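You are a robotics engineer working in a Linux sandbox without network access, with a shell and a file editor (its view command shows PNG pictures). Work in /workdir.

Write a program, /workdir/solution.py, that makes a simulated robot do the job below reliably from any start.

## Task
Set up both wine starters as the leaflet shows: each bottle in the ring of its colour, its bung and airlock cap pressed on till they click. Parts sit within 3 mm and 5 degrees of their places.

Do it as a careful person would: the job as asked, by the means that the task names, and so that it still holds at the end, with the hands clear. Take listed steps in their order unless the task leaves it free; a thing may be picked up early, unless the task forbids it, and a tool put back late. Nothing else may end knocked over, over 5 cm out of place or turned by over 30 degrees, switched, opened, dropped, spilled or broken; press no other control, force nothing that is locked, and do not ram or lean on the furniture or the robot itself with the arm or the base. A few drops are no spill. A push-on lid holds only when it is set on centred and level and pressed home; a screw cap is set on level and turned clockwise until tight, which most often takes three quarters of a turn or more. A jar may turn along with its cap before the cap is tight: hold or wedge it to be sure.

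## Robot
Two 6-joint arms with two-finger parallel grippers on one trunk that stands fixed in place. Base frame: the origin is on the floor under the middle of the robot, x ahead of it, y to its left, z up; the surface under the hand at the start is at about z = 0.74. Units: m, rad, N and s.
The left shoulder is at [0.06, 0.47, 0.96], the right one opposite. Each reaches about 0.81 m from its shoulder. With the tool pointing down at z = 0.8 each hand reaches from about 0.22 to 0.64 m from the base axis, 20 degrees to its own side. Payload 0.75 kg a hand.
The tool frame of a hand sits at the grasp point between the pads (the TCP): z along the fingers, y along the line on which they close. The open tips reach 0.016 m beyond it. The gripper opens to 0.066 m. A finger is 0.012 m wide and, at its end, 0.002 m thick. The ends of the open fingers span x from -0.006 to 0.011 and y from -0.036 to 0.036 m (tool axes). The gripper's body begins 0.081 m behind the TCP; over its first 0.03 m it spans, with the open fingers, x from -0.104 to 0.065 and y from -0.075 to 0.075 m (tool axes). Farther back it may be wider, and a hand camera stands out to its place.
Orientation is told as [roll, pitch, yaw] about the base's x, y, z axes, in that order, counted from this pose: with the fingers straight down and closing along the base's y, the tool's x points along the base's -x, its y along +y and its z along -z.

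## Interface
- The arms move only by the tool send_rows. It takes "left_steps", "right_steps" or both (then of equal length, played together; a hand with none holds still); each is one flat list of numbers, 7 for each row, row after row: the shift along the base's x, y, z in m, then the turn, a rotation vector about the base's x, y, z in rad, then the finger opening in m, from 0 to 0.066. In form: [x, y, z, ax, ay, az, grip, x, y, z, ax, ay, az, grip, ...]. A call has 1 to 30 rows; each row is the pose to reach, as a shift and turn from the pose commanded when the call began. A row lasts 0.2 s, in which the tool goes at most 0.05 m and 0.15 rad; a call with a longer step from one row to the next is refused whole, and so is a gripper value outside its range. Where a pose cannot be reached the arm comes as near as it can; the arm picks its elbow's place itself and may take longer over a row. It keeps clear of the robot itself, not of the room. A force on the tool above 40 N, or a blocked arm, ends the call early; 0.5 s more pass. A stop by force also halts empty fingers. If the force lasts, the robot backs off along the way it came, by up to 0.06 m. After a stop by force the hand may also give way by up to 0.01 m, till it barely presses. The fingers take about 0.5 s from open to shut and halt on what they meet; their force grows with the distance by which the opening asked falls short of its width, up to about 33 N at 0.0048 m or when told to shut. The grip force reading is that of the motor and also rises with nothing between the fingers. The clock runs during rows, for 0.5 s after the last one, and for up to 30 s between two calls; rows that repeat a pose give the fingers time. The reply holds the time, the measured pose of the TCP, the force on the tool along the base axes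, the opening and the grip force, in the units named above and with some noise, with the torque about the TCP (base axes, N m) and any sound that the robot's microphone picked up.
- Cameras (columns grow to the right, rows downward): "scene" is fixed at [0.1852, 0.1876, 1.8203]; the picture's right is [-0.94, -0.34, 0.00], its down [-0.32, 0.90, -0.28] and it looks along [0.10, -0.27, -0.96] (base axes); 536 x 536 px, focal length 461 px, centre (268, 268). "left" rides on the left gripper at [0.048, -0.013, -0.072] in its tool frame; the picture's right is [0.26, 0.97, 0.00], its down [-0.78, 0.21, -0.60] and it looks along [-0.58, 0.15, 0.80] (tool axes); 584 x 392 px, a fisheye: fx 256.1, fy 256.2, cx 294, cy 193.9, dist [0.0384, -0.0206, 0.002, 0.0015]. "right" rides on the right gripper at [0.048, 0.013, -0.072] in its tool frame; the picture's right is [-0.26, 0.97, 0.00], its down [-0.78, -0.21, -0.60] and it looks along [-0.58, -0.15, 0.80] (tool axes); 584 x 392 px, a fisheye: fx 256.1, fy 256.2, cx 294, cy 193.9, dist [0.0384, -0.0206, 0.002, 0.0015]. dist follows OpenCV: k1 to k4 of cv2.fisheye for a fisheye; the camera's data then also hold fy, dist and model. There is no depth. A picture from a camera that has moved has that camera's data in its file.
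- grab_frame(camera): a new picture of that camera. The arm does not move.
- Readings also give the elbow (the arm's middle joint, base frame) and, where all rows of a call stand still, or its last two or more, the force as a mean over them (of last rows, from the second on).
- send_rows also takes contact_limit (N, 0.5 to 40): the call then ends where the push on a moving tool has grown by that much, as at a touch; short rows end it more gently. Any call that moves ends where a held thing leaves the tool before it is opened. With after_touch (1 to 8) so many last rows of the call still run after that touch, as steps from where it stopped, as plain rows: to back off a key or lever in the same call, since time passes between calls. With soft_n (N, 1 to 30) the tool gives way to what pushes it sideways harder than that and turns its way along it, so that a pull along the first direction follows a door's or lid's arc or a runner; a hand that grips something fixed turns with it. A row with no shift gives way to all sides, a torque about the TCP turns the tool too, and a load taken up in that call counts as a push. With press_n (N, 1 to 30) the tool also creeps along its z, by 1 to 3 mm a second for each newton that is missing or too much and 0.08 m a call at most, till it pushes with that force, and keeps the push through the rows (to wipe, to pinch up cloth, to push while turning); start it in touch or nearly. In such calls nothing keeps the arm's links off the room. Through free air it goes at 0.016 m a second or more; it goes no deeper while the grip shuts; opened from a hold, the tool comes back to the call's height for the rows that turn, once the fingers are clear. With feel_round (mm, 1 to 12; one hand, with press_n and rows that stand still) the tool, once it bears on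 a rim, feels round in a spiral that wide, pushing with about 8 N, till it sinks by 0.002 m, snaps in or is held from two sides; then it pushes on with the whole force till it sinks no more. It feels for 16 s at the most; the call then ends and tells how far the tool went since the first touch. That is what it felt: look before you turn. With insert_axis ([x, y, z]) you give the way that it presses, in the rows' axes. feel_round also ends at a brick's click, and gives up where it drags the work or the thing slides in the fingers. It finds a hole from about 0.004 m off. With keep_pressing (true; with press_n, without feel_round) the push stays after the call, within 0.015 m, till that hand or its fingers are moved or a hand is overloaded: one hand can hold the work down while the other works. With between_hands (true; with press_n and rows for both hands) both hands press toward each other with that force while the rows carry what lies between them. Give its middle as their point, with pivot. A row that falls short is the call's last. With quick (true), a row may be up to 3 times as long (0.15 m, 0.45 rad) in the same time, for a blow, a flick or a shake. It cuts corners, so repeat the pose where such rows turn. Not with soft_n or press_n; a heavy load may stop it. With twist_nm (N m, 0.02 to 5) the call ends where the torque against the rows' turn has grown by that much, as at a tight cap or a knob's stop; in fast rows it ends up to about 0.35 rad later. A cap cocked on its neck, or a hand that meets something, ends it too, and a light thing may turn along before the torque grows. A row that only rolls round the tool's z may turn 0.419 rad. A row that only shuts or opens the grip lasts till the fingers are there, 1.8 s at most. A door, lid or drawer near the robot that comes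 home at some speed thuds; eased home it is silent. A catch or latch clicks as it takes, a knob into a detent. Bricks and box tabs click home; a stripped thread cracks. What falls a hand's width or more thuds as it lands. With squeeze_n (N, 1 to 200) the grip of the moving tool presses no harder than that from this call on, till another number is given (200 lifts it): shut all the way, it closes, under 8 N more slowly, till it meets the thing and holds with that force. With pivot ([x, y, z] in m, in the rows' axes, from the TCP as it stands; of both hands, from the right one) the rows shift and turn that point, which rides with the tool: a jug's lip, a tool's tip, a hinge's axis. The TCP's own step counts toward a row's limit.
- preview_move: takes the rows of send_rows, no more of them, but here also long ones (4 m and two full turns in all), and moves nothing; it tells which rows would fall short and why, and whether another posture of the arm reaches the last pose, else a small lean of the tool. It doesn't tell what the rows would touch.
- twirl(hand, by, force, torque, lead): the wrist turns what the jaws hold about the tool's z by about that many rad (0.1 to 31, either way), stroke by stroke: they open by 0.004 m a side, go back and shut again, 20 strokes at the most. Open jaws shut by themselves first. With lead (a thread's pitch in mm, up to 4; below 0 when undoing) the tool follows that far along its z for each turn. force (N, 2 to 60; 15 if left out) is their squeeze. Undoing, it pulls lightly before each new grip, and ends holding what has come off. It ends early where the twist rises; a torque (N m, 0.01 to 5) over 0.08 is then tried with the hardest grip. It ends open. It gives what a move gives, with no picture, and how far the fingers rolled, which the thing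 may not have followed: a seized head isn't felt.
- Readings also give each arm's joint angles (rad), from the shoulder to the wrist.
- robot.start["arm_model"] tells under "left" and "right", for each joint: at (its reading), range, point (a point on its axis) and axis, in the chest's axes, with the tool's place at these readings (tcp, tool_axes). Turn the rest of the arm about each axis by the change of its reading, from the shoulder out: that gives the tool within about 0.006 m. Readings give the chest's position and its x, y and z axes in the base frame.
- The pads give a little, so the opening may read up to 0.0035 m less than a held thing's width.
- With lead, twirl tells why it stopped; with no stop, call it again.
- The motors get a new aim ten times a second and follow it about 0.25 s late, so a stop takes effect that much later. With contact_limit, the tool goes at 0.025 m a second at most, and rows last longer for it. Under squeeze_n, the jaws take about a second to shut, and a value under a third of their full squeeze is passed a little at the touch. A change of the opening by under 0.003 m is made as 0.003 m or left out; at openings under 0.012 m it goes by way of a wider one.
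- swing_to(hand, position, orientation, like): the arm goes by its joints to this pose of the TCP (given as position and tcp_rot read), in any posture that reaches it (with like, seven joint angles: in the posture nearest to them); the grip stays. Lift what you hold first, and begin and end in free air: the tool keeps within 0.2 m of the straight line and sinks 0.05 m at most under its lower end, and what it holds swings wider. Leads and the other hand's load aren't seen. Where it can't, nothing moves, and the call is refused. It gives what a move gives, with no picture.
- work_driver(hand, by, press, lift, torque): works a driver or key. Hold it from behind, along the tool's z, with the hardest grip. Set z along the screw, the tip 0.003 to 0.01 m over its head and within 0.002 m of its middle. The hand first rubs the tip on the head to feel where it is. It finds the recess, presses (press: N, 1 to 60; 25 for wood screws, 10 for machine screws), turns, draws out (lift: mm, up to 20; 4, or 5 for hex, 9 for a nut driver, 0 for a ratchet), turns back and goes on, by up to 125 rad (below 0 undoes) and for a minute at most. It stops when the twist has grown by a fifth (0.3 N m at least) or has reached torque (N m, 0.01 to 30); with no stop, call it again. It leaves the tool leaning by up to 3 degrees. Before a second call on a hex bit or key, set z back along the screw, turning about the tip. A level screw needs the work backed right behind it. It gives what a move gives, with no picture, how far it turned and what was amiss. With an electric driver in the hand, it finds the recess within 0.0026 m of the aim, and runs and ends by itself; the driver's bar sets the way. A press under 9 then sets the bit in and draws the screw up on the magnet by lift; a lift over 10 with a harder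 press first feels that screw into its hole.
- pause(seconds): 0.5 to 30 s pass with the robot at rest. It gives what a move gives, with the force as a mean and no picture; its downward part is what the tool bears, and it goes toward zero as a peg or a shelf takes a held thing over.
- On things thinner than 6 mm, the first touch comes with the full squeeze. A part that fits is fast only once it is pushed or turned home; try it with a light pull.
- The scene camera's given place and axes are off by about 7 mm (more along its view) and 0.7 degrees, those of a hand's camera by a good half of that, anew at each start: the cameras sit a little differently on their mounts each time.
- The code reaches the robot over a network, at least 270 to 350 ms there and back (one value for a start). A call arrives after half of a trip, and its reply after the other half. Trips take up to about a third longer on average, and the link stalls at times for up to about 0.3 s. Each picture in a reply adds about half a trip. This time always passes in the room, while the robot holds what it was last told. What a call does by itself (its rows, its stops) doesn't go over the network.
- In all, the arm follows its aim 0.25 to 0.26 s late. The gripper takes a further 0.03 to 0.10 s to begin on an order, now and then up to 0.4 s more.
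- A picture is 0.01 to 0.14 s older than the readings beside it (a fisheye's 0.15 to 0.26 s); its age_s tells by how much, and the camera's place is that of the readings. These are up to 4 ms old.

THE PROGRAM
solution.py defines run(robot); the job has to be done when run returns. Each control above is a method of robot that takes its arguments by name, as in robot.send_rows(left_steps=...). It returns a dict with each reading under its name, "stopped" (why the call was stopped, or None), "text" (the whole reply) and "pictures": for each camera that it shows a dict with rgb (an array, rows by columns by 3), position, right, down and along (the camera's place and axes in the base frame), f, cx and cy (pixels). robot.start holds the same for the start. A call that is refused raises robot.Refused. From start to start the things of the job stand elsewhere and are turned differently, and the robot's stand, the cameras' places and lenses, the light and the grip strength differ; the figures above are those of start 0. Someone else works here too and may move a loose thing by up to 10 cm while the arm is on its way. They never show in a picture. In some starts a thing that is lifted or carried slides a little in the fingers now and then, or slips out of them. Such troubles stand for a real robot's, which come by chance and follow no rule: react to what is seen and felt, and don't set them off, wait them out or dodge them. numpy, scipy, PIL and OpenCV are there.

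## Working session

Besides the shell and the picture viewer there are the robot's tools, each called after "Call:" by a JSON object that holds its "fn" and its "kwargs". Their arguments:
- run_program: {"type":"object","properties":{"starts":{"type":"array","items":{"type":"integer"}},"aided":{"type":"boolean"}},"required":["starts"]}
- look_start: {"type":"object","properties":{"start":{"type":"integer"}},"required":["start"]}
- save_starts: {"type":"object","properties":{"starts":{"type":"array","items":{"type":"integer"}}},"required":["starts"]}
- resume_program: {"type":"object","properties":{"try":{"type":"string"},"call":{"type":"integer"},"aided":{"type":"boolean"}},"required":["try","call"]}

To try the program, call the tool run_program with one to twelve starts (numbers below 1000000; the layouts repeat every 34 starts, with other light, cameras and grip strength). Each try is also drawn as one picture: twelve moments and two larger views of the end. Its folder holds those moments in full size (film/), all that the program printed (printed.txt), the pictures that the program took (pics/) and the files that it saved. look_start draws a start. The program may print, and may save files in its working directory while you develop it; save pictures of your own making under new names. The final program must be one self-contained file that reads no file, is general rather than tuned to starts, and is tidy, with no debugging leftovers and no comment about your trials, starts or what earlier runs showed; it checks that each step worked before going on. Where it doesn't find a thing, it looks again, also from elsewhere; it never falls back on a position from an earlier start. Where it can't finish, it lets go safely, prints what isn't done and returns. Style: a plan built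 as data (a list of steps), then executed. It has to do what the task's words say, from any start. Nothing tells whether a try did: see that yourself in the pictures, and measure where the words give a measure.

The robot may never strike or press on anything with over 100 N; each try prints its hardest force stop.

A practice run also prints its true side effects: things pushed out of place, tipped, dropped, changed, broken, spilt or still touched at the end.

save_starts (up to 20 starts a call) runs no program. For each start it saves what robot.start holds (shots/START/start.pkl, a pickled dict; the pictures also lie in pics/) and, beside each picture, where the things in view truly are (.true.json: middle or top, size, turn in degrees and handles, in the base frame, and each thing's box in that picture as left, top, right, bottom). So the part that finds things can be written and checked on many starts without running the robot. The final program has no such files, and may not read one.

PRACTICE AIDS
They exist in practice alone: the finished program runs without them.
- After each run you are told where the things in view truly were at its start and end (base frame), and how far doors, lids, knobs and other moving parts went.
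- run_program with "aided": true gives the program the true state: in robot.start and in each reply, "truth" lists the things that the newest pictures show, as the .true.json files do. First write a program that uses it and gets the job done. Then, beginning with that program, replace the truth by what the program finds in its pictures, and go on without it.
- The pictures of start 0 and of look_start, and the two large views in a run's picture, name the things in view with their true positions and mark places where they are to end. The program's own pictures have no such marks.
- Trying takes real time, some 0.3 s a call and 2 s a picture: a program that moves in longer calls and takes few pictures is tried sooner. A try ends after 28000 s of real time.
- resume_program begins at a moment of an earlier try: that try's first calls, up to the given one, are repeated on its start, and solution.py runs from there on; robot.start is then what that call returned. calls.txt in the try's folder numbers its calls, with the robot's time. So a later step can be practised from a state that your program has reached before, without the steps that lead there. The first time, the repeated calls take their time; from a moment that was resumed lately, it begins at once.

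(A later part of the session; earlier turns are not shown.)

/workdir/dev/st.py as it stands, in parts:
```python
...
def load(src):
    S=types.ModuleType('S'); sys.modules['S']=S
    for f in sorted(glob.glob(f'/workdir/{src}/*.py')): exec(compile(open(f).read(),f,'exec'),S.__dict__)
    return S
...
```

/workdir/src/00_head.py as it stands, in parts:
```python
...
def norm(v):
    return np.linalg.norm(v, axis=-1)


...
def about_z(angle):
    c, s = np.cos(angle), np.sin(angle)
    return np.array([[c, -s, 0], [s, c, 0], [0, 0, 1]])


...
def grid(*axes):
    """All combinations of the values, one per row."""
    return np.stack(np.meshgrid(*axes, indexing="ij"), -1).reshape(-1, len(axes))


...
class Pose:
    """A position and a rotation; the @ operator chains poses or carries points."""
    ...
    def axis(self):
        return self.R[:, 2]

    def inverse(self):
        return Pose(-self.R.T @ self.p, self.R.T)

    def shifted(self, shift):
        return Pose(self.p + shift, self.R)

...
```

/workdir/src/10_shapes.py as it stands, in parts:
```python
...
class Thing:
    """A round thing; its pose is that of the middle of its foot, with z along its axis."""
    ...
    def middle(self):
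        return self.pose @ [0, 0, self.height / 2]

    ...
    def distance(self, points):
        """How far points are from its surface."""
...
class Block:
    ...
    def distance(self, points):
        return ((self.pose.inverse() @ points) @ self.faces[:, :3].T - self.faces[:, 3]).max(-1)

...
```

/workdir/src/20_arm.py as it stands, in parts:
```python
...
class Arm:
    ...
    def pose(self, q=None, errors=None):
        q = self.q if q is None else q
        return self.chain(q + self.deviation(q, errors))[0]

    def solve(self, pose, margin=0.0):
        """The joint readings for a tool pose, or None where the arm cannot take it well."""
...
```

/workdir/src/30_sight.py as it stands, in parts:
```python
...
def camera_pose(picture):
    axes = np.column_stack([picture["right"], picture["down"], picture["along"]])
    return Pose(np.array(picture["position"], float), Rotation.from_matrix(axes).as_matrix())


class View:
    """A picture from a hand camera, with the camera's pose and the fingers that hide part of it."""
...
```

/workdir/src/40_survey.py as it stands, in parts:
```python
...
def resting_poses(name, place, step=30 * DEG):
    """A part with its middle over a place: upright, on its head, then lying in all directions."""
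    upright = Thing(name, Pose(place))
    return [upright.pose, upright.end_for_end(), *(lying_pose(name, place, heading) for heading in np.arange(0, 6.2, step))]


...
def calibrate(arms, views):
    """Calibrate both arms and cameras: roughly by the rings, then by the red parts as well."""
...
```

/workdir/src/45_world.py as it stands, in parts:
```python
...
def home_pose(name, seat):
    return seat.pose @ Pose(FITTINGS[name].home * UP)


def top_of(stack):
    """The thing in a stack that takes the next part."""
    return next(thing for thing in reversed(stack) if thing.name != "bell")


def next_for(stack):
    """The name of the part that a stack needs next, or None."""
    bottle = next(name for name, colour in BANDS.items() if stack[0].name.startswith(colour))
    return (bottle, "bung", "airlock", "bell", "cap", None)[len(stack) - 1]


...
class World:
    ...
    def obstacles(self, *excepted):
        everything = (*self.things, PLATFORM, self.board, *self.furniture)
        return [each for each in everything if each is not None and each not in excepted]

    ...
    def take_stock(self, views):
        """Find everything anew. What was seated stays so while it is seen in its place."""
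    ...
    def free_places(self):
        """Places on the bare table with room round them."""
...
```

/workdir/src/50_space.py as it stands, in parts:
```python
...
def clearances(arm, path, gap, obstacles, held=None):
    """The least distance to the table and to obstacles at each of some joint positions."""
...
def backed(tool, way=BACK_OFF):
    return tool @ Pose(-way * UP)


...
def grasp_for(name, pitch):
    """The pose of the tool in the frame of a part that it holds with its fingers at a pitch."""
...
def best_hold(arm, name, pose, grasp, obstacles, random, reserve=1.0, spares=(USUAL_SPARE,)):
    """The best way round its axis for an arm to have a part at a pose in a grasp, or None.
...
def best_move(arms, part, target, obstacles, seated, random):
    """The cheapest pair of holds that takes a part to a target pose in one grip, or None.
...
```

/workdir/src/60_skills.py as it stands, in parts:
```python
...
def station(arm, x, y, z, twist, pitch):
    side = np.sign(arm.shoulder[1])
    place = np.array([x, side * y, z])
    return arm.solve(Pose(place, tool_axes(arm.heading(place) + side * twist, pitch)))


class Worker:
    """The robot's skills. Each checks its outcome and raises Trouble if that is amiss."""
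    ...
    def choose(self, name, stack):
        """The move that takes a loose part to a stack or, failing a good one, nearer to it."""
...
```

View /workdir/dev/v105.png

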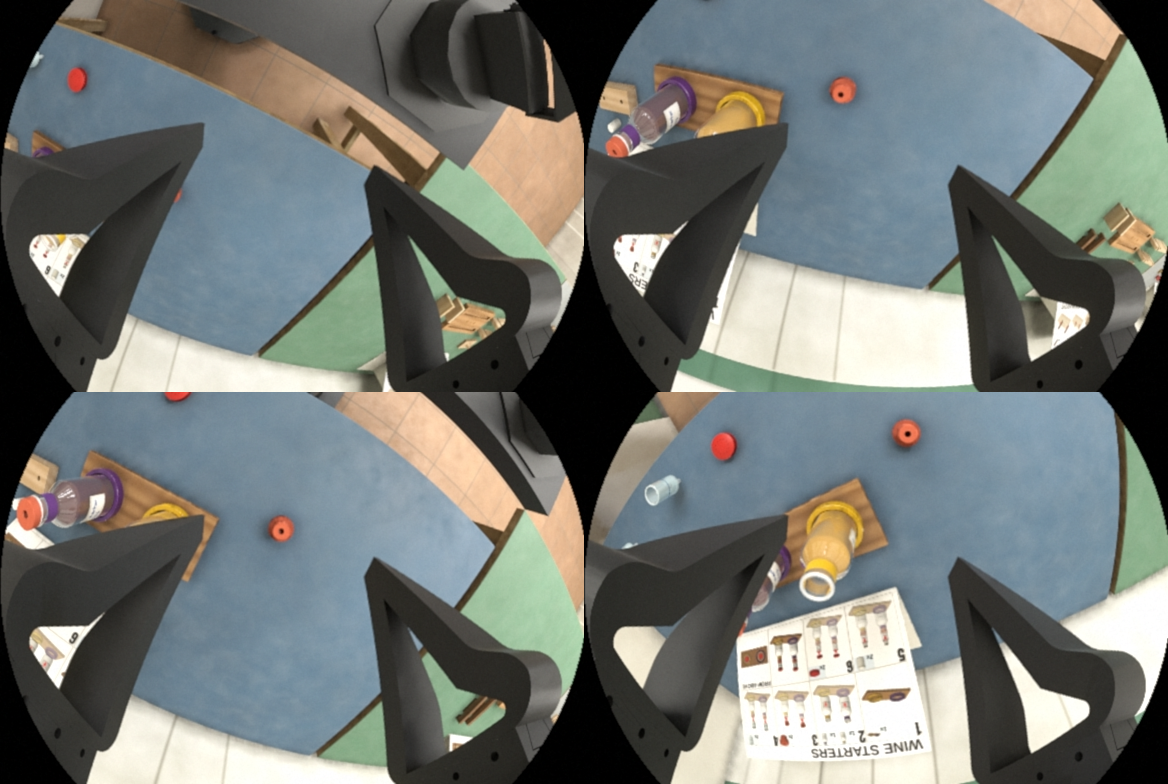

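```bash
cd /workdir && cat src/30_sight.py; cat dev/rec.py; ls dev/st_*; cat runs/044_start105/calls.txt | sed -n 1,45p | tr '\n' ';'
```

```text
# ---------------------------------------------------------------- pictures

TABLE_COLOUR = np.array([0.27, 0.33, 0.39], np.float32)
# The mix of red, green and blue that is higher on a thing than beside it; any change for pale ones.
CHANNELS = {"red": (1.2, -1.3, 0), "purple": (1.2, -2.9, 1.5), "yellow": (0.1, 1.1, -1.2), "pale": (0, 0, 0),
            "white": (0.2, 0.2, 0.6), "dark": (-0.6, -0.3, -0.1), "plum": (1.3, -1.9, -0.1), "apple": (0.6, 0.6, -1.2)}
CLEAR_EDGE = 0.06  # contrast from which an edge counts in full


def camera_pose(picture):
    axes = np.column_stack([picture["right"], picture["down"], picture["along"]])
    return Pose(np.array(picture["position"], float), Rotation.from_matrix(axes).as_matrix())


class View:
    """A picture from a hand camera, with the camera's pose and the fingers that hide part of it."""

    def __init__(self, picture, arm):
        self.arm, self.q, self.gap = arm, arm.q.copy(), arm.gap
        self.focal = np.array([picture["f"], picture["fy"]])
        self.centre = np.array([picture["cx"], picture["cy"]])
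        self.lens = np.r_[picture["dist"][::-1], 1]
        self.rgb = cv2.GaussianBlur(np.asarray(picture["rgb"], np.float32) / 255, (0, 0), 0.7)
        self.hands = [(each, each.q.copy(), each.gap) for each in arm.robot.arms]
        self.place()

    def place(self):
        """Reckon the pose from the arm's present calibration."""
        self.pose = self.arm.pose(self.q) @ self.arm.mount
        self.fingers = [block for arm, q, gap in self.hands for block in finger_blocks(arm.pose(q), gap)]

    def project(self, points):
        local = (points - self.pose.p) @ self.pose.R
        aside = np.hypot(local[..., 0], local[..., 1]) + 1e-12
        angle = np.minimum(np.arctan2(aside, local[..., 2]), 1.3)
        scale = angle * np.polyval(self.lens, angle ** 2) / aside
        return self.centre + self.focal * local[..., :2] * scale[..., None]

    def rays(self, pixels):
        offset = (pixels - self.centre) / self.focal
        angle = bent = norm(offset)
        for _ in range(6):
            angle = bent / np.polyval(self.lens, angle ** 2)
        return np.column_stack([unit(offset) * np.sin(angle)[:, None], np.cos(angle)]) @ self.pose.R.T

    def covers(self, pixels, border=4):
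        rows = pixels[..., 1]
        return (norm(pixels - self.centre) < 278 - border) & (rows > border) & (rows < len(self.rgb) - border)

    def sees(self, points, others=()):
        seen = self.covers(self.project(points))
        for other in (*self.fingers, *others):
            seen[seen] = ~other.pierced(points[seen], self.pose.p)
        return seen

    def colours(self, pixels):
        return sample(self.rgb, pixels) * self.arm.balance


def sample(image, pixels):
    """Values of an image at a two-dimensional array of pixel positions."""
    return cv2.remap(image, pixels.astype(np.float32), None, cv2.INTER_LINEAR, borderMode=cv2.BORDER_REPLICATE)


class Outline:
    """The points of a thing's edges that a view should show, and what the picture has there."""

    def __init__(self, thing, view, others=()):
        lines = list(thing.lines(view))
        self.points, along, outward = (np.vstack([line[i] for line in lines]) for i in (1, 2, 3))
        self.mix = np.repeat([CHANNELS[line[0]] for line in lines], [len(line[1]) for line in lines], 0)
        sight = unit(self.points - view.pose.p)
        others = [other for other in others if other is not thing and in_line(other, thing, view)]
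        seen = view.sees(self.points - 0.5 * MM * sight, others) & (norm(np.cross(along, sight)) > 0.15)
        self.points, self.mix, self.thing, self.view = self.points[seen], self.mix[seen], thing, view
        self.pixels = view.project(self.points)
        self.slopes = np.stack([view.project(self.points + step) - self.pixels for step in 1e-5 * np.eye(3)], -1) / 1e-5
        self.normals = unit(np.einsum("nij,nj->ni", self.slopes, along[seen]))[:, ::-1] * [1, -1]
        self.normals *= np.sign(np.einsum("ni,nij,nj->n", self.normals, self.slopes, outward[seen]))[:, None]

    def __len__(self):
        return len(self.points)

    def contrast(self, pixels, width):
        """How strongly the colour falls off outward at pixels (trials by points)."""
        step = self.view.colours(pixels - width * self.normals) - self.view.colours(pixels + width * self.normals)
        return np.where(self.mix.any(1), (step * self.mix).sum(-1), norm(step) * 0.6)

    def edges(self, reach):
        """The way in pixels from each point to the best edge within reach, and that edge's weight."""
        steps = np.arange(-reach - 0.5, reach + 0.6, 0.5)
        contrast = self.contrast(self.pixels + steps[:, None, None] * self.normals, 1.0)
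        before, here, after = contrast[:-2], contrast[1:-1], contrast[2:]
        merit = here * (here >= before) * (here > after) * np.exp(-0.5 * (steps[1:-1, None] / reach) ** 2)
        best = merit.argmax(0), np.arange(len(self))
        before, here, after = before[best], here[best], after[best]
        ways = steps[1:-1][best[0]] + 0.25 * (before - after) / np.minimum(before - 2 * here + after, -1e-6)
        weights = np.clip(1.5 * here / CLEAR_EDGE - 0.5, 0, 1) * (merit[best] > 0)
        return np.where(weights > 0, ways, 0), weights

    def gradient(self):
        """How far each point moves along its normal for each of the six numbers of a motion."""
        shift = np.einsum("ni,nij->nj", self.normals, self.slopes)
        return np.hstack([shift, np.cross(self.points, shift)])


def outlines(things, views, others):
    every = (Outline(thing, view, others) for thing, view in itertools.product(things, views))
    return [outline for outline in every if len(outline) > 5]


def in_line(other, thing, view):
    """Whether another thing is near enough to the line of sight to hide something of a thing."""
    way = thing.middle - view.pose.p
    nearest = view.pose.p + np.clip((other.middle - view.pose.p) @ way / (way @ way), 0, 1) * way
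    return norm(nearest - other.middle) < sum(each.height / 2 + each.radius for each in (other, thing))


# ---------------------------------------------------------------- fitting outlines to pictures

def freedom(shifts, turns=(0, 0, 0), pivot=(0, 0, 0), axes=np.eye(3)):
    """Possible motions as columns of likely size: shifts along the axes and turns about them.
    A motion is a shift and a small turn, which takes a point p to p + shift + turn x p."""
    columns = [np.r_[size * axis, 0, 0, 0] for size, axis in zip(shifts, axes.T) if size]
    columns += [size * np.r_[np.cross(pivot, axis), axis] for size, axis in zip(turns, axes.T) if size]
    return np.array(columns).T


def shifting(shifts):
    """The freedom to make the shifts that are given as columns."""
    return np.pad(shifts, [(0, 3), (0, 0)])


def move(bodies, motion):
    for body in bodies:
        body.pose = Pose(body.pose.p + motion[:3] + np.cross(motion[3:], body.pose.p), turn(motion[3:]) @ body.pose.R)


def search(things, motions, views, others=(), inertia=0.0):
    """The motion that brings things near their places in the pictures, by ever finer random trials.
    With inertia they stay unless that share of their outline more is matched elsewhere."""
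    random, best = np.random.default_rng(0), np.zeros((1, motions.shape[1]))
    shown = outlines(things, views, others)
    for size, width, count in ((1.3, 3.0, 700), (0.55, 2.5, 300), (0.25, 2.0, 200), (0.12, 1.5, 150)):
        steps = size * random.uniform(0.3, 1.7, (count, 1)) * random.standard_normal((count, best.shape[1]))
        trials = np.vstack([best, best[np.arange(count) % len(best)] + steps])
        shifts, turns = np.split((trials @ motions.T)[:, None], 2, axis=2)
        score = inertia * sum(map(len, shown)) * np.exp(-4 * norm(trials) ** 2) - 0.5 * norm(trials) ** 2
        for outline in shown:
            pixels = outline.view.project(outline.points + shifts + np.cross(turns, outline.points))
            score += np.tanh(outline.contrast(pixels, width) / (2.5 * CLEAR_EDGE)).sum(1)
        best = trials[np.argsort(-score)[:8]]
    return motions @ best[0]


def fit(free, views, others=(), reaches=(4, 3, 2, 1.5, 1.5)):
    """Move groups of things or views, each within its freedom, till the outlines lie on edges."""
    things = dict.fromkeys(body for group, _ in free for body in group if body not in views)
    counts = np.cumsum([motions.shape[1] for _, motions in free])
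    state = np.zeros(counts[-1])
    for reach in reaches:
        stiffness, pull = np.eye(len(state)), -state
        for outline in outlines(things, views, others):
            ways, weights = outline.edges(reach)
            weights = weights / (1 + (2.5 * ways / reach) ** 2) / 0.8 ** 2
            slopes = outline.gradient() @ np.hstack(
                [motions * ((outline.thing in group) - (outline.view in group)) for group, motions in free])
            # Blur lets a whole outline grow or shrink a little, which says nothing of its place.
            weighted = slopes.T * weights
            weighted -= np.outer(weighted.sum(1), weights) / (weights.sum() + 1 / 0.35 ** 2)
            stiffness, pull = stiffness + weighted @ slopes, pull + weighted @ ways
        step = np.linalg.solve(stiffness, pull)
        state += step
        for (group, motions), share in zip(free, np.split(step, counts)):
            move(group, motions @ share)


def support(thing, views, others=()):
    """The share of a thing's outline that lies on edges; little where little of it is in view."""
    found = [outline.edges(1.5) for outline in outlines([thing], views, others)]
    count = sum(len(ways) for ways, _ in found)
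    return sum(weights @ (np.abs(ways) < 1.1) for ways, weights in found) / max(count, 24)




# ---- development recorder (not part of the final program)
import pickle as _pickle, copy as _copy, time as _time
np.set_printoptions(precision=1, suppress=True, linewidth=200)
_LOG, _TXT, _NOW = [], open('trace.txt', 'w'), [0.0]
def _say(*a):
    print(f'[{len(_LOG) - 1} {_NOW[0]:.0f}s]', *a, file=_TXT, flush=True)
class _Recorder:
    def __init__(self, robot):
        self._r = robot; self.start = robot.start; self.Refused = robot.Refused
        _LOG.append(dict(name='start', reply=dict(robot.start)))
    def __getattr__(self, name):
        def call(**kw):
            try: reply = getattr(self._r, name)(**kw)
            except self.Refused as e:
                _LOG.append(dict(name=name, kw=kw, refused=str(e))); _say('REFUSED', name, e); raise
            keep = dict(reply); keep.pop('text', None)
            if keep.get('pictures'): keep['pictures'] = {c: dict(p, rgb=cv2.imencode('.png', np.asarray(p['rgb'], np.uint8))[1]) for c, p in keep['pictures'].items()}
            _LOG.append(dict(name=name, kw=kw, reply=keep)); _NOW[0] = reply.get('time_s', _NOW[0])
            odd = {k: v for k, v in reply.items() if not k.startswith(('left_', 'right_', 'chest', 'truth', 'pictures', 'text', 'time_s', 'stops so', 'taken', 'head pan')) and 'allow a turn' not in k and v is not None}
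            if odd and name != 'preview_move': _say('   !!', str(odd)[:260])
            return reply
        return call
def _plain(t): return (t.name, t.pose.p.copy(), t.pose.R.copy())
def _wrap(owner, name, before=None, after=None):
    get = owner.get if isinstance(owner, dict) else lambda n, d=None: getattr(owner, n, d)
    f = get(name, None)
    if f is None: return
    def g(*a, **k):
        if before: before(*a, **k)
        try: r = f(*a, **k)
        except Trouble as e:
            if not getattr(e, 'told', 0): _say('TROUBLE in', name, ':', e); e.told = 1
            raise
        if after: after(r, *a, **k)
        return r
    if isinstance(owner, dict): owner[name] = g
    else: setattr(owner, name, g)
_G = globals()
def _tag(views, *a, **k):
    for i, v in enumerate(views): v.index = len(_LOG) - len(views) + i
_wrap(Robot, 'look', after=_tag)
_FITS, _QUIET = [], [0]
def _after_fit(r, free, views, others=(), *a, **k):
    if _QUIET[0]: return
    things = list(dict.fromkeys(b for g, _ in free for b in g if isinstance(b, Thing)))
    _FITS.append(dict(things=[_plain(t) for t in things], others=[_plain(t) for t in others if t not in things and isinstance(t, Thing)],
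                      views=[(v.index, v.pose.p.copy(), v.pose.R.copy(), [(b.pose.p, b.pose.R, b.faces) for b in v.fingers], v.arm.balance) for v in views]))
    _say('    fit', len(_FITS) - 1, ' '.join(f"{t.name}:" + '/'.join(f'{showing(t, [v], others):.1f}' for v in views) for t in things))
_wrap(_G, 'fit', after=_after_fit)
def _q1(*a, **k): _QUIET[0] = 1; _say('survey')
def _q0(r, w, *a, **k):
    _QUIET[0] = 0
    _say('stock', ' '.join(f"{t.name}{(t.pose.p * 1e3).round().astype(int).tolist()}" + ('' if t.pose.axis[2] > .99 else f'z{t.pose.axis[2]:.2f}') for t in w.world.things).replace(', ', ','))
    _LOG[-1]['calibration'] = [(a.errors, a.mount.p, a.mount.R, a.balance) for a in w.arms]
_wrap(Worker, 'survey', _q1, _q0)
def _hand(arm):
    h = arm.held.pose; g = h.inverse() @ PAD * 1e3
    return f'pad-on-part h{g[2]:.1f} r{norm(g[:2]):.1f} tilt{np.degrees(angle_between((arm.pose() @ h).axis, UP)):.1f} gap{arm.gap * 1e3:.1f}'
def _pos(s): 
    return f'{s.position() * 1e3} ang{np.degrees(angle_between((s.arm.pose() @ s.arm.held.pose).axis, (s.target or s.seat.pose).axis)):.1f}'
_wrap(Worker, 'reach_for', lambda w, hold, part: _say('PICK', part.name, hold.arm.side, f'cost {hold.cost:.1f} pitch {np.degrees(angle_between(-hold.tool.axis, part.pose.axis)):.0f}', part.pose.p * 1e3))
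_wrap(Worker, 'find_again', after=lambda r, w, arm, part, *a: _say('  found', part.pose.p * 1e3, f'tilt{np.degrees(angle_between(part.pose.axis, UP)):.1f}'))
def _htrue(arm):
    p = Thing(arm.held.name, arm.pose() @ arm.held.pose); t = _truth(p, .06)
    return f"true {(np.array(t['centre']) - p.middle) * 1e3} tilt {t['tilt']}" if t else ''
_wrap(Worker, 'finds_in_hand', after=lambda r, w, arm: _say('  hold', r, _hand(arm), _htrue(arm)))
def _truth(thing, d=.03):
    c = [t for t in _LOG[-1].get('reply', {}).get('truth') or [] if t['name'] == _TN.get(thing.name) and norm(np.array(t['centre']) - thing.middle) < d]
    return min(c, key=lambda t: norm(np.array(t['centre']) - thing.middle)) if c else None
_wrap(_G, 'wrong_way_round', after=lambda r, part, view: _say('  WAY', r, part.name, 'fit', len(_FITS) - 1, f'tilt {np.degrees(angle_between(part.pose.axis, UP)):.0f}', 'true', (_truth(part) or {}).get('tilt')) if part.name in BORES else 0)
_wrap(Seating, 'measure', lambda s, *a, **k: _say('  before ', _pos(s)) if s.arm.held else 0, lambda r, s, *a, **k: _say('  measure', _pos(s), _hand(s.arm), f'seat tilt{np.degrees(angle_between(s.seat.pose.axis, UP)):.1f}', 'offset', s.offset.p * 1e3) if s.arm.held else 0)
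_TN = {'bung': 'bored bung', 'airlock': 'airlock', 'bell': 'airlock bell', 'cap': 'airlock cap', 'plum bottle': 'plum starter bottle', 'apple bottle': 'apple starter bottle'}
def _true(thing):
    for e in _LOG[:-4:-1]:
        c = [np.array(t['centre']) for t in e.get('reply', {}).get('truth') or [] if t['name'] == _TN.get(thing.name) and norm(np.array(t['centre']) - thing.middle) < .03]
        if c: return min(c, key=lambda c: norm(c - thing.middle))
def _true_rel(part, seat):
    a, b = _true(part), _true(seat)
    return '' if a is None or b is None else f'TRUE {(a - b) * 1e3} err {((part.middle - seat.middle) - (a - b)) * 1e3}'
_wrap(Seating, 'measure', after=lambda r, s, *a, **k: _say('    ', s.name, _true_rel(Thing(s.name, s.arm.pose() @ s.arm.held.pose), s.seat)))
def _red(r, airlock, view):
    bell = Thing('bell', home_pose('bell', airlock)); _say('  peek red', round(float(r), 2), _true_rel(bell, airlock))
_wrap(_G, 'bell_shows', after=_red)
_SEAT = [None]
for _n in ('enter', 'finish', 'press', 'retreat'):
    _wrap(Lowering if _n == 'press' else Seating, _n, lambda s, *a, _n=_n, **k: (_SEAT.__setitem__(0, s), _say(' ', _n)), lambda r, s, *a, **k: _SEAT.__setitem__(0, None))
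def _after_step(r, arm, goal, point, *a):
    s = _SEAT[0]
    if s and s.arm.held: _say('      step', _pos(s), f'load {arm.payload:.0f} fz {arm.force[2]:.0f} gap {arm.gap * 1e3:.1f}')
    else: _say('      step miss', arm.miss(goal, point)[:3] * 1e3)
_wrap(Arm, 'step', after=_after_step)
for _n in ('let_go', 'watch', 'seat', 'set_down', 'withdraw', 'choose', 'rise', 'put_away', 'reseat', 'accept', 'tour', 'stand_up'): _wrap(Worker, _n, lambda *a, _n=_n, **k: _say(' ', _n))
def _pre(w, name, stack):
    if name == 'bell' and PEEK_EMPTY: w.peek(top_of(stack))
PEEK_EMPTY = False
_wrap(Worker, 'advance', _pre); _wrap(Worker, 'conclude')
TRIES = 6
def _home(part, seat):
    m = home_pose(part.name, seat).inverse() @ part.pose
    _say('  home?', part.name, (m @ (part.height / 2 * UP) - part.height / 2 * UP) * 1e3, f'tilt{np.degrees(angle_between(m.axis, UP)):.1f}')
_wrap(_G, 'at_home', _home); _wrap(Seating, 'inspect')
_wrap(Worker, 'choose', after=lambda r, *a: _say('  move cost', f'{r.cost:.1f}', 'seats' if r.seats else f'RELAY to {r.target.p * 1e3} z{r.target.axis[2]:.1f}' if r.target else 'STAND'))
_run = run
def run(robot):
    try: _run(_Recorder(robot))
    finally:
        _LOG[0]['fits'] = _FITS; _pickle.dump(_LOG, open('log.pkl', 'wb')); _say('end; cpu', round(_time.process_time()))
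dev/st_033_start46_519.pkl
1 1.7 s send_rows;2 3.3 s send_rows;3 5.1 s swing_to;4 7.1 s swing_to;5 8.6 s send_rows;6 11.6 s send_rows;7 13.0 s pause;8 13.3 s grab_frame;9 17.7 s send_rows;10 19.1 s pause;11 19.4 s grab_frame;12 23.4 s send_rows;13 24.8 s pause;14 25.1 s grab_frame;15 28.1 s send_rows;16 29.5 s pause;17 29.8 s grab_frame;18 34.5 s send_rows;19 35.8 s pause;20 36.2 s grab_frame;21 39.2 s send_rows;22 40.5 s pause;23 40.9 s grab_frame;24 43.5 s send_rows;25 44.8 s pause;26 45.2 s grab_frame;27 50.0 s send_rows;28 51.3 s pause;29 51.7 s grab_frame;30 53.3 s send_rows;31 56.3 s send_rows;32 57.7 s pause;33 58.0 s grab_frame;34 62.4 s send_rows;35 63.8 s pause;36 64.1 s grab_frame;37 68.1 s send_rows;38 69.5 s pause;39 69.8 s grab_frame;40 72.8 s send_rows;41 74.2 s pause;42 74.5 s grab_frame;43 79.1 s send_rows;44 80.4 s pause;45 80.8 s grab_frame;
```

Call:
{"fn": "save_starts", "kwargs": {"starts": [105]}}

```text
shots/105: start.pkl, pics/000_scene.true.json, pics/000_right.true.json, pics/000_left.true.json
```

```bash
cd /workdir && ls runs/044_start105/pics | grep png | tr '\n' ' ' | cut -c1-3000; (cd dev && timeout 560 python3 st.py src 043_start59 433 2>&1 | tail -5)
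```

```text
000_left.png 000_right.png 000_scene.png 010_left.png 014_left.png 018_left.png 022_left.png 026_left.png 029_left.png 033_left.png 037_left.png 042_right.png 046_right.png 050_right.png 054_right.png 058_right.png 061_right.png 065_right.png 069_right.png 076_left.png 079_left.png 083_left.png 089_left.png 092_left.png 100_left.png 102_left.png 103_right.png 106_left.png 108_right.png 111_left.png 112_right.png 128_left.png 134_left.png 135_right.png 141_left.png 145_left.png 148_left.png 158_left.png 162_left.png 171_left.png 175_left.png 178_left.png 181_left.png 185_left.png 188_left.png 191_left.png 196_right.png 199_right.png 202_right.png 206_right.png 209_right.png 212_right.png 216_right.png 219_right.png 224_left.png 227_left.png 230_left.png 236_left.png 239_left.png 245_left.png 248_left.png 249_right.png 252_left.png 253_right.png 256_left.png 257_right.png 270_left.png 275_left.png 276_right.png 283_right.png 286_right.png 289_right.png 296_right.png 299_right.png 305_right.png 307_right.png 308_left.png 311_right.png 312_left.png 315_right.png 316_left.png 333_right.png 334_left.png 342_left.png 345_left.png 348_left.png 353_left.png 358_left.png 366_left.png 369_left.png 373_left.png 376_left.png 379_left.png 382_left.png 385_left.png 388_left.png 393_right.png 396_right.png 399_right.png 402_right.png 405_right.png 408_right.png 411_right.png 417_left.png 420_left.png 423_left.png 426_left.png 429_left.png 432_left.png 435_left.png 439_right.png 443_right.png 446_right.png 449_right.png 452_right.png 455_right.png 458_right.png 463_left.png 466_left.png 469_left.png 472_left.png 475_left.png 478_left.png 481_left.png 486_right.png 489_right.png 492_right.png 495_right.png 498_right.png 501_right.png 506_left.png 509_left.png 512_left.png 515_left.png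 518_left.png 521_left.png 524_left.png 527_left.png 532_right.png 535_right.png 538_right.png 541_right.png 544_right.png 547_right.png 550_right.png 553_right.png 558_left.png 561_left.png 564_left.png 567_left.png 570_left.png 573_left.png 576_left.png 579_left.png 583_right.png 587_right.png 590_right.png 593_right.png 596_right.png 599_right.png 602_right.png 605_right.png 610_left.png 613_left.png 616_left.png 619_left.png 622_left.png 625_left.png 629_right.png 632_right.png 635_right.png 638_right.png 641_right.png 645_right.png 649_left.png 652_left.png 655_left.png 658_left.png 661_left.png 665_left.png 668_left.png 671_left.png 675_right.png 678_right.png 681_right.png 684_right.png 687_right.png 690_right.png 695_left.png 698_left.png 701_left.png 704_left.png 707_left.png 710_left.png 713_left.png 717_right.png 720_right.png 723_right.png 726_right.png 729_right.png 733_right.png 737_left.png 740_left.png 743_left.png 746_left.png 749_left.png 752_left.png 755_left.png 760_right.png 763_right.png 766_right.png 769_right.png 772_right.png 775_right.png 778_right.png 782_left.png 785_left.png 788_left.png 792_left.png 795_left.png 798_left.png 801_left.png 805_right.png 808
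Trouble with the plum bottle at the purple ring: the left arm was stopped in row 10 (left hand): the held thing left the tool; the commanded pose is now the measured one
Trouble with the apple bottle at the yellow ring: the left arm was stopped in row 8 (left hand): the held thing left the tool; the commanded pose is now the measured one
Trouble with the bung at the purple ring: the left arm was stopped in row 6 (left hand): the held thing left the tool; the commanded pose is now the measured one
saved 433
```

```bash
cd /workdir/dev && cat > offl.py <<'E'
"""rebuild views from a run's pics (no recorder)"""
import sys,pickle,glob,json,numpy as np,types
from PIL import Image
from st import load
def setup(src,run,start):
    S=load(src)
    st=pickle.load(open(f'/workdir/shots/{start}/start.pkl','rb'))
    C=types.SimpleNamespace(start=st)
    w=S.Worker(C); nominal={a.side:a.mount for a in w.arms}
    for a in w.arms: a.q=S.station(a,*S.PARK)
    def views(lo,hi):
        out=[]
        for f in sorted(glob.glob(f'/workdir/runs/{run}/pics/*.png')):
            n,side=f.split('/')[-1][:-4].split('_')
            if not lo<=int(n)<=hi or side=='scene': continue
            p=json.load(open(f[:-3]+'json')); p['rgb']=np.array(Image.open(f).convert('RGB'))
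            a=next(a for a in w.arms if a.side==side)
            e=a.errors; a.errors=np.zeros(9); a.q=a.solve(S.camera_pose(p)@nominal[side].inverse(),-0.3); a.errors=e
            v=S.View(p,a); v.index=int(n); out.append(v); a.q=S.station(a,*S.PARK)
        return out
    return S,w,views
if __name__=='__main__':
    S,w,views=setup('src','044_start105',105)
    np.set_printoptions(precision=1,suppress=True)
    v=views(1,69); S.calibrate(w.arms,v); w.world=w.world.take_stock(v)
    show=lambda W:print(' '.join(f"{t.name}{(t.pose.p * 1e3).round().astype(int).tolist()}" + ('' if t.pose.axis[2] > .99 else f'z{t.pose.axis[2]:.2f}') for t in W.things))
    show(w.world)
    W=w.world
    for n,c in (('plum bottle','purple'),('apple bottle','yellow'),('bung','purple')):
        W.stacks[c].append(S.Thing(n,S.home_pose(n,S.top_of(W.stacks[c]))))
    for lo,hi in ((366,411),(417,458),(463,501)):
        W2=W.take_stock(views(lo,hi)); show(W2)
    w.world=W2
    for a in w.arms: a.robot=None
    pickle.dump((w.arms,w.world),open('st_105.pkl','wb'))
    try: m=w.choose('bung',W2.stacks['yellow']); print(m.cost,m.seats)
    except S.Trouble as e: print(e)
E
timeout 570 python3 offl.py
```

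```text
purple ring[553, -76, 753] yellow ring[558, 64, 755] plum bottle[690, 212, 739] apple bottle[557, 221, 739] bung[434, 268, 740] bung[362, 80, 740] airlock[338, -151, 739] airlock[357, -382, 739] bell[657, -309, 739] bell[453, -314, 740] cap[453, -381, 740] cap[349, -28, 740]
purple ring[553, -76, 754] plum bottle[554, -76, 753] bung[555, -75, 895] yellow ring[558, 64, 754] apple bottle[559, 63, 753] bung[472, 222, 770]z-1.00 airlock[338, -151, 739] airlock[357, -382, 739] bell[453, -314, 740] bell[657, -309, 740] cap[453, -381, 740] cap[349, -28, 741]
purple ring[553, -75, 754] plum bottle[554, -75, 754] bung[554, -76, 896] yellow ring[558, 64, 755] apple bottle[559, 63, 753] bung[472, 222, 770]z-1.00 airlock[357, -382, 739] airlock[338, -151, 739] bell[657, -309, 739] bell[453, -314, 740] cap[453, -381, 740] cap[349, -28, 741]
purple ring[553, -75, 753] plum bottle[555, -75, 753] bung[554, -75, 895] yellow ring[558, 64, 755] apple bottle[559, 64, 754] bung[472, 222, 769]z-1.00 airlock[338, -150, 740] airlock[357, -382, 739] bell[453, -314, 740] bell[657, -309, 740] cap[453, -381, 741] cap[349, -28, 741]
no bung is in sight and in reach
```

```bash
cd /workdir/dev && cat > rl.py <<'E'
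import sys,pickle,time,numpy as np,types
from st import load
S=load(sys.argv[1] if len(sys.argv)>1 else 'src')
np.set_printoptions(precision=1,suppress=True,linewidth=200)
def worker(f):
    arms,world=pickle.load(open(f,'rb'))
    w=S.Worker.__new__(S.Worker); w.arms,w.world=arms,world; w.variety=0; w.random=np.random.default_rng(0)
    R=types.SimpleNamespace(arms=arms,other=lambda a:arms[a is arms[0]]); w.robot=R
    for a in arms: a.robot=R
    return w
if __name__=='__main__':
    w=worker('st_105.pkl'); W=w.world; stack=W.stacks['yellow']
    part=next(p for p in W.loose if p.name=='bung')
    target=S.home_pose('bung',S.top_of(stack)); obstacles=W.obstacles(part),W.obstacles(part,*stack[-2:])
    for arm in w.arms:
        print(arm.side,'pick',[(p,round(h.cost,1)) for p in S.PITCHES for h in [S.best_hold(arm,'bung',part.pose,S.grasp_for('bung',p),obstacles[0],w.whim,spares=(S.USUAL_SPARE,S.LEAST_SPARE))] if h])
        print(arm.side,'seat',[(p,round(h.cost,1)) for p in S.PITCHES for h in [S.best_hold(arm,'bung',target,S.grasp_for('bung',p),obstacles[1],w.whim)] if h])
    places=sorted(W.free_places(),key=lambda place:max(S.norm(place-a.shoulder) for a in w.arms))[:24]
    print(len(W.free_places()),np.array(places)[:,:2]*1e3)
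    for place in places[:3]+[part.pose.p*[1,1,0]+[0,0,.74]]:
      for pose in S.resting_poses('bung',place,45*S.DEG)[2:]:
        first=S.best_move(w.arms,part,pose,obstacles[:1]*2,False,w.whim)
        second=S.best_move(w.arms,S.Thing('bung',pose),target,obstacles,True,w.whim)
        print(place*1e3,pose.axis,first and round(first.cost,1),second and round(second.cost,1))
E
timeout 570 python3 rl.py
```

```text
left pick [(145, np.float64(1.0)), (-130, np.float64(1.2)), (-145, np.float64(1.2))]
left seat [(35, np.float64(0.1)), (44, np.float64(0.2)), (27, np.float64(1.7)), (55, np.float64(0.3)), (65, np.float64(0.4)), (-25, np.float64(3.2)), (-40, np.float64(0.3)), (-55, np.float64(0.3)), (-65, np.float64(0.3))]
right pick []
right seat [(55, np.float64(1.9)), (65, np.float64(0.9)), (-55, np.float64(1.5)), (-65, np.float64(1.0))]
248 [[ 290.   40.]
 [ 290.   70.]
 [ 290.  -80.]
 [ 320.   70.]
 [ 440.   10.]
 [ 350.   70.]
 [ 290.  100.]
 [ 410.   40.]
 [ 320.  100.]
 [ 380.   70.]
 [ 440.   40.]
 [ 350.  100.]
 [ 290.  130.]
 [ 410.   70.]
 [ 410.  -80.]
 [ 380.  100.]
 [ 320.  130.]
 [ 440.   70.]
 [ 350.  130.]
 [ 410.  100.]
 [ 290.  160.]
 [ 410. -110.]
 [ 380.  130.]
 [ 320.  160.]]
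[290.  40. 740.] [0.9 0.  0.4] None 0.9
[290.  40. 740.] [0.7 0.7 0.4] None 0.3
[290.  40. 740.] [0.  0.9 0.4] None 1.3
[290.  40. 740.] [-0.7  0.7  0.4] None 2.7
[290.  40. 740.] [-0.9  0.   0.4] None 3.5
[290.  40. 740.] [-0.7 -0.7  0.4] None 2.0
[290.  40. 740.] [-0.  -0.9  0.4] None 1.5
[290.  40. 740.] [ 0.7 -0.7  0.4] None 1.6
[290.  70. 740.] [0.9 0.  0.4] None 0.5
[290.  70. 740.] [0.7 0.7 0.4] None 0.3
[290.  70. 740.] [0.  0.9 0.4] None 1.3
[290.  70. 740.] [-0.7  0.7  0.4] None 3.6
[290.  70. 740.] [-0.9  0.   0.4] None 3.5
[290.  70. 740.] [-0.7 -0.7  0.4] None 2.0
[290.  70. 740.] [-0.  -0.9  0.4] None 1.3
[290.  70. 740.] [ 0.7 -0.7  0.4] None 1.3
[290. -80. 740.] [0.9 0.  0.4] None 4.0
[290. -80. 740.] [0.7 0.7 0.4] None 0.7
[290. -80. 740.] [0.  0.9 0.4] None 1.2
[290. -80. 740.] [-0.7  0.7  0.4] None 2.5
[290. -80. 740.] [-0.9  0.   0.4] None 4.3
[290. -80. 740.] [-0.7 -0.7  0.4] None 4.5
[290. -80. 740.] [-0.  -0.9  0.4] None 4.2
[290. -80. 740.] [ 0.7 -0.7  0.4] None 2.5
[472.3 222.5 740. ] [0.9 0.  0.4] None 1.3
[472.3 222.5 740. ] [0.7 0.7 0.4] None 0.2
[472.3 222.5 740. ] [0.  0.9 0.4] None 0.3
[472.3 222.5 740. ] [-0.7  0.7  0.4] None 2.2
[472.3 222.5 740. ] [-0.9  0.   0.4] None 0.9
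[472.3 222.5 740. ] [-0.7 -0.7  0.4] None 0.3
[472.3 222.5 740. ] [-0.  -0.9  0.4] None 1.0
[472.3 222.5 740. ] [ 0.7 -0.7  0.4] None 1.8
```

```bash
cd /workdir/dev && cat > rl2.py <<'E'
from rl import *
w=worker('st_043_start59_433.pkl'); W=w.world
for part in W.loose:
    if part.name!='bung': continue
    print(part.pose.p*1e3,part.pose.axis*100)
part=min((p for p in W.loose if p.name=='bung'),key=lambda p:p.pose.p[0])
arm=w.arms[0]; obs=W.obstacles(part)
res=[]
for p in range(-180,180,10):
  for spin in range(0,360,10):
    tool=part.pose@S.Pose(np.zeros(3),S.about_z(spin*S.DEG))@S.grasp_for('bung',p)
    if tool.R[2,2]>-.2: continue
    q=arm.solve(tool)
    if q is None: continue
    c=S.clearances(arm,[q],.047,obs)[0]; c2=S.clearances(arm,[q],.047,[o for o in obs if o is not S.PLATFORM])[0]
    if c2>0: res.append((c,p,spin,tool.R[2,1],tool.R[2,2],q,[arm.solve(e) is not None for e in (tool.shifted(.045*S.UP),S.backed(tool),S.backed(tool,.0375))]))
np.set_printoptions(precision=2)
for r in sorted(res,key=lambda r:-r[0])[:25]: print(round(r[0]*1e3),r[1],r[2],round(r[3],2),round(r[4],2),r[5],r[6])
import json
st=pickle.load(open('/workdir/shots/105/start.pkl','rb'))
print([j['range'] for j in st['arm_model']['left']] if isinstance(st['arm_model']['left'],list) else st['arm_model']['left'])
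E
timeout 570 python3 rl2.py; cat b8.py | head -40
```

```text
[192.6 397.1 749.5] [ -1.7 -91.7  39.9]
-3 90 330 -0.46 -0.79 [-0.13  0.37  2.52 -0.55  0.83  2.07] [True, True, True]
-3 -90 150 0.46 -0.79 [-0.11  0.38  2.52 -0.53  0.82 -1.06] [True, True, True]
-4 80 330 -0.46 -0.85 [-0.27  0.33  2.51 -0.41  0.79  1.85] [True, True, True]
-4 -80 150 0.46 -0.85 [-0.25  0.33  2.51 -0.4   0.79 -1.28] [True, True, True]
-4 70 330 -0.46 -0.88 [-0.42  0.31  2.49 -0.26  0.79  1.61] [True, True, True]
-4 -70 150 0.46 -0.88 [-0.39  0.31  2.49 -0.25  0.78 -1.52] [True, True, True]
-6 -60 150 0.46 -0.89 [-0.53  0.32  2.46 -0.09  0.81 -1.75] [True, True, True]
-7 60 330 -0.46 -0.89 [-0.55  0.32  2.46 -0.11  0.81  1.38] [True, True, True]
-9 90 340 -0.31 -0.86 [-0.12  0.27  2.64 -0.68  0.67  2.19] [True, True, True]
-10 -90 160 0.31 -0.86 [-0.09  0.28  2.64 -0.67  0.66 -0.94] [True, True, True]
-10 -50 150 0.46 -0.86 [-0.66  0.35  2.42  0.04  0.86 -1.96] [True, True, True]
-11 -80 160 0.31 -0.92 [-0.25  0.23  2.63 -0.49  0.61 -1.25] [True, True, True]
-11 80 340 -0.31 -0.92 [-0.28  0.22  2.63 -0.5   0.62  1.87] [True, True, True]
-13 50 330 -0.46 -0.86 [-0.69  0.36  2.42  0.03  0.86  1.17] [True, True, True]
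-13 -70 160 0.31 -0.95 [-0.42  0.21  2.6  -0.27  0.61 -1.59] [True, True, True]
-14 70 340 -0.31 -0.95 [-0.44  0.21  2.6  -0.28  0.61  1.54] [True, True, True]
-15 -40 150 0.46 -0.82 [-0.79  0.4   2.38  0.16  0.94 -2.13] [True, True, True]
-16 100 340 -0.31 -0.78 [ 0.07  0.37  2.64 -0.78  0.74  2.46] [True, True, True]
-16 -60 160 0.31 -0.95 [-0.57  0.23  2.56 -0.06  0.66 -1.9 ] [True, True, True]
-16 -100 160 0.31 -0.78 [ 0.1   0.38  2.63 -0.77  0.73 -0.67] [True, True, True]
-17 60 340 -0.31 -0.95 [-0.6   0.23  2.55 -0.07  0.66  1.23] [True, True, True]
-18 110 340 -0.31 -0.67 [ 0.21  0.48  2.61 -0.84  0.84  2.65] [True, True, True]
-18 40 330 -0.46 -0.82 [-0.81  0.42  2.37  0.14  0.94  1.  ] [True, True, True]
-19 -110 160 0.31 -0.67 [ 0.24  0.5   2.61 -0.83  0.83 -0.48] [True, True, True]
-19 -50 160 0.31 -0.92 [-0.71  0.27  2.51  0.1   0.74 -2.15] [True, True, True]
{'at': [0.92206, 0.37786, 0.0, 1.10671, 0.0014, 1.6797, 0.91735], 'range': [[-3.05433, 3.05433], [-1.81514, 1.22173], [0.0, 0.0], [0.03491, 3.10669], [-3.05433, 3.05433], [-1.8326, 2.19911], [-3.05433, 3.05433]], 'point': [[0.06, 0.47, -0.048], [0.06, 0.47, 0.0], [0.06, 0.47, 0.0], [0.1603, 0.3377, 0.2569], [0.2807, 0.1789, 0.2741], [0.3409, 0.0996, 0.2827], [0.3393, 0.1014, 0.178]], 'axis': [[0.0, 0.0, -1.0], [0.7968, 0.6042, 0.0], [0.0, 0.0, 0.0], [0.7968, 0.6042, 0.0], [-0.602, 0.7939, -0.0862], [0.7969, 0.6041, -0.0015], [0.0149, -0.0172, 0.9997]], 'slides': [False, False, False, False, False, False, False], 'tcp': [0.338, 0.103, 0.083], 'tool_axes': [[-0.9999, 0.0039, 0.0142], [0.0042, 0.9998, 0.0171], [-0.0141, 0.0172, -0.9998]]}
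from fv import *
import re
np.set_printoptions(precision=0,suppress=True,linewidth=200)
def rel(e,c):
    T=e.get('reply',{}).get('truth') or []; out={}
    for t in T:
        if S.norm(np.subtract(t['centre'],c)[:2])<.012: out[t['name'].replace('plum starter ','').replace('apple starter ','')]=t
    return out
run,which=sys.argv[1],int(sys.argv[2])
L=rawload(run); lines=open(f'/workdir/runs/{run}/trace.txt').read().split('\n')
starts=[i for i,l in enumerate(lines) if 'PICK cap' in l]; i0=starts[which]
i1=next(i for i in range(i0,len(lines)) if 'accept' in lines[i])
ie=next(i for i in range(i0,i1) if ' enter' in lines[i])
call=lambda l:int(re.match(r'\[(\d+)',l).group(1))
c0,c1=call(lines[ie]),call(lines[i1])
note={}
for l in lines[ie:i1]:
    if ' step [' in l or 'finish' in l or 'let_go' in l or '!!' in l: note[call(l)]=note.get(call(l),'')+re.sub(r'\s+',' ',l.split('s]',1)[1])
cap=[t for t in L[c1]['reply']['truth'] if t['name']=='airlock cap' and t['centre'][2]>.96]
last=[t for e in L[c0:c1] for t in e.get('reply',{}).get('truth') or [] if t['name']=='airlock cap' and t['centre'][2]>.985][0]
base=None
for c in range(c0,c1+1):
    r=rel(L[c],last['centre'])
    if L[c]['name']!='send_rows' or 'airlock' not in r: continue
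    if base is None: base=np.array(r['airlock']['centre'])
    s=' '.join(f"{k[-4:]}{((np.array(r[k]['centre'])-base)*1e3)[:2 if k!='airlock cap' else 3]}{r[k]['tilt']},{r[k].get('turn_deg',r[k].get('turn',''))}" for k in ('bottle','airlock','airlock bell','airlock cap') if k in r)
    print(c,s.replace('.',''),note.get(c,'')[:70])
```

```bash
cd /workdir/dev && cat > cov.py <<'E'
from rl import *
import multiprocessing as mp,collections
FILES=['st_105.pkl','st_043_start59_433.pkl','st_033_start46_519.pkl']
NAMES=sys.argv[2].split(',') if len(sys.argv)>2 else ['bung','airlock','bell','cap','plum bottle']
N=int(sys.argv[3]) if len(sys.argv)>3 else 4
def case(a):
    f,name,kind,seed=a
    w=worker(f); W=w.world; rng=np.random.default_rng(seed)
    col=['purple','yellow'][seed%2] if name!='plum bottle' else 'purple'
    for c,stack in W.stacks.items():
        del stack[1:]
        while S.next_for(stack)!=name and name!='plum bottle':
            n=S.next_for(stack); stack.append(S.Thing(n,S.home_pose(n,S.top_of(stack))))
    have={t.name for s in W.stacks.values() for t in s}
    W.loose=[t for t in W.loose if t.name!=name and t.name not in have]
    cells=S.grid(S.MAP_X,S.MAP_Y,[.74])[W.bare.ravel()>.5]
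    cells=cells[(cells[:,0]>.22)&(cells[:,0]<.68)&(abs(cells[:,1])<.5)]
    while True:
        p=cells[rng.integers(len(cells))]
        poses=S.resting_poses(name,p); pose=poses[kind] if kind<2 else poses[2+rng.integers(12)]
        part=S.Thing(name,pose)
        if all(o.distance(pose@part.surface).min()>.012 for o in W.obstacles()): break
    W.loose.append(part); t=time.process_time()
    try: m=w.choose(name,W.stacks[col]); r=f"{'seat' if m.seats else 'stand' if m.target is None else 'relay z%.1f'%m.target.axis[2]} {m.cost:.1f}"
    except S.Trouble: r='NONE'
    return name,kind,f[3:8],(part.middle[:2]*1e3).round(),pose.axis,r,round(time.process_time()-t)
if __name__=='__main__':
    jobs=[(f,n,k,100*i+j) for n in NAMES for k in (0,1,2) for i,f in enumerate(FILES) for j in range(N*(1+(k==2))) if not (n=='plum bottle' and k==1)]
    tally=collections.defaultdict(collections.Counter)
    with mp.Pool(2) as P:
        for r in P.imap(case,jobs):
            tally[r[:2]][r[5].split()[0]]+=1
            if r[5]=='NONE' or r[6]>25: print(*r,flush=True)
    for k,v in tally.items(): print(k,dict(v))
E
OMP_NUM_THREADS=1 OPENBLAS_NUM_THREADS=1 timeout 3000 python3 cov.py src > cov0.txt 2>&1; cat cov0.txt
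```

```text
Still running in the background as job /tmp/bash_jobs.1000/a38b78affb6c (pid 16923).
```

```bash
cd /workdir/dev && cat b7.py; cat cov0.txt; ls /workdir/runs | tr '\n' ' ' | cut -c1-2500
```

```text
from fv import *
import re
np.set_printoptions(precision=0,suppress=True,linewidth=200)
def rel(e,c):
    T=e.get('reply',{}).get('truth') or []; out={}
    for t in T:
        if t['centre'][2]>.93 and S.norm(np.subtract(t['centre'],c)[:2])<.012: out[t['name']]=t
    return out
for f in sorted(glob.glob(f'/workdir/runs/{sys.argv[1]}/trace.txt')):
    run=f.split('/')[-2]; L=rawload(run); lines=open(f).read().split('\n'); on=False; rows=[]
    for l in lines:
        if 'PICK' in l: on='PICK cap' in l; rows=[]
        if on and ' step [' in l: rows.append((int(re.match(r'\[(\d+)',l).group(1)),np.array(re.search(r'step \[(.*?)\]',l).group(1).split(),float)))
        if on and 'let_go' in l and rows:
            caps=[t for t in L[rows[-1][0]]['reply'].get('truth') or [] if t['name']=='airlock cap' and t['centre'][2]>.96]
            best=None
            for cap in caps:
                seq=[(c,p,rel(L[c],cap['centre'])) for c,p in rows]
                seq=[(c,p,r) for c,p,r in seq if len(r)==3]
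                if seq and seq[0][2]['airlock cap']['centre'][2]>.98: best=seq
            if best:
                s=''; last=None
                for c,p,r in best:
                    b=(np.subtract(r['airlock bell']['centre'],r['airlock']['centre'])*1e3)[:2]; k=np.subtract(r['airlock cap']['centre'],r['airlock']['centre'])*1e3
                    big=last is not None and (S.norm(b-last)>1.2 or abs(r['airlock bell']['tilt']-r['airlock']['tilt'])>1.5)
                    if k[2]<50: s+=f" {'*' if big else ''}{k[2]+33:.0f}({S.norm(k[:2]):.0f},{r['airlock cap']['tilt']})"
                    if last is None: first=b
                    last=b
                print(run[:3],run[9:],first,last,'d%.1f'%S.norm(first-last),s[:110])
            on=False
bung 1 105.p [608. 433.] [ 0.  0. -1.] NONE 38
bung 1 105.p [437. -11.] [ 0.  0. -1.] NONE 59
bung 1 105.p [599. 457.] [ 0.  0. -1.] NONE 39
bung 1 105.p [ 584. -452.] [ 0.  0. -1.] NONE 40
bung 1 043_s [ 611. -317.] [ 0.  0. -1.] NONE 32
bung 1 043_s [374. 319.] [ 0.  0. -1.] NONE 70
bung 1 043_s [434. 313.] [ 0.  0. -1.] NONE 78
bung 1 043_s [482. 316.] [ 0.  0. -1.] NONE 74
bung 1 033_s [299. -56.] [ 0.  0. -1.] NONE 71
bung 1 033_s [380. 379.] [ 0.  0. -1.] NONE 57
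bung 1 033_s [344. 379.] [ 0.  0. -1.] NONE 51
bung 1 033_s [386. 298.] [ 0.  0. -1.] NONE 55
bung 2 105.p [659.  40.] [-0.8 -0.5  0.4] NONE 5
airlock 1 043_s [434. 313.] [ 0.  0. -1.] relay z0.0 7.8 26
bell 1 043_s [578. 100.] [ 0.  0. -1.] NONE 27
bell 1 043_s [374. 319.] [ 0.  0. -1.] relay z0.0 7.5 68
002_start1 004_start12 005_start24 006_start24 007_start19 007_start24 007_start42 008_start19 009_start24 010_start24 011_start24 012_start0 012_start25 012_start3 013_start0 013_start20 013_start23 013_start29 013_start31 013_start6 013_start7 013_start8 014_start1 015_start1 015_start2 016_start1 016_start2 017_start1 017_start2 018_start2 019_start0 019_start1 019_start2 020_start1 020_start2 021_start1 021_start2 022_start0 022_start1 023_start10 023_start14 023_start5 023_start8 024_start11 024_start12 024_start13 024_start3 024_start4 024_start6 024_start7 024_start9 025_start11 026_start0 026_start1 026_start5 026_start7 027_start15 027_start17 027_start18 027_start20 027_start21 027_start23 027_start25 027_start32 028_start22 028_start24 028_start28 028_start30 029_start10 029_start14 029_start16 029_start19 029_start2 029_start25 029_start5 029_start8 030_start10 031_start23 031_start26 031_start27 031_start29 031_start31 031_start33 032_start18 032_start26 032_start37 032_start38 032_start41 032_start47 033_start43 033_start45 033_start46 033_start49 033_start51 033_start54 033_start55 033_start56 034_start34 034_start35 034_start36 034_start39 034_start40 034_start44 034_start46 034_start48 035_start50 035_start52 035_start53 035_start57 035_start58 035_start59 035_start60 035_start61 035_start62 035_start63 036_start42 036_start64 036_start65 036_start66 036_start67 036_start68 036_start69 036_start70 036_start71 036_start72 036_start73 036_start74 037_start64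 037_start71 038_start24 039_start24 040_start24 040_start42 041_start24 041_start42 042_start42 042_start64 042_start65 042_start67 042_start68 042_start71 043_start41 043_start42 043_start45 043_start49 043_start52 043_start57 043_start59 043_start68 044_start102 044_start103 044_start104 044_start105 044_start106 044_start107 044_start108 044_start109 044_start110 044_start111 
```

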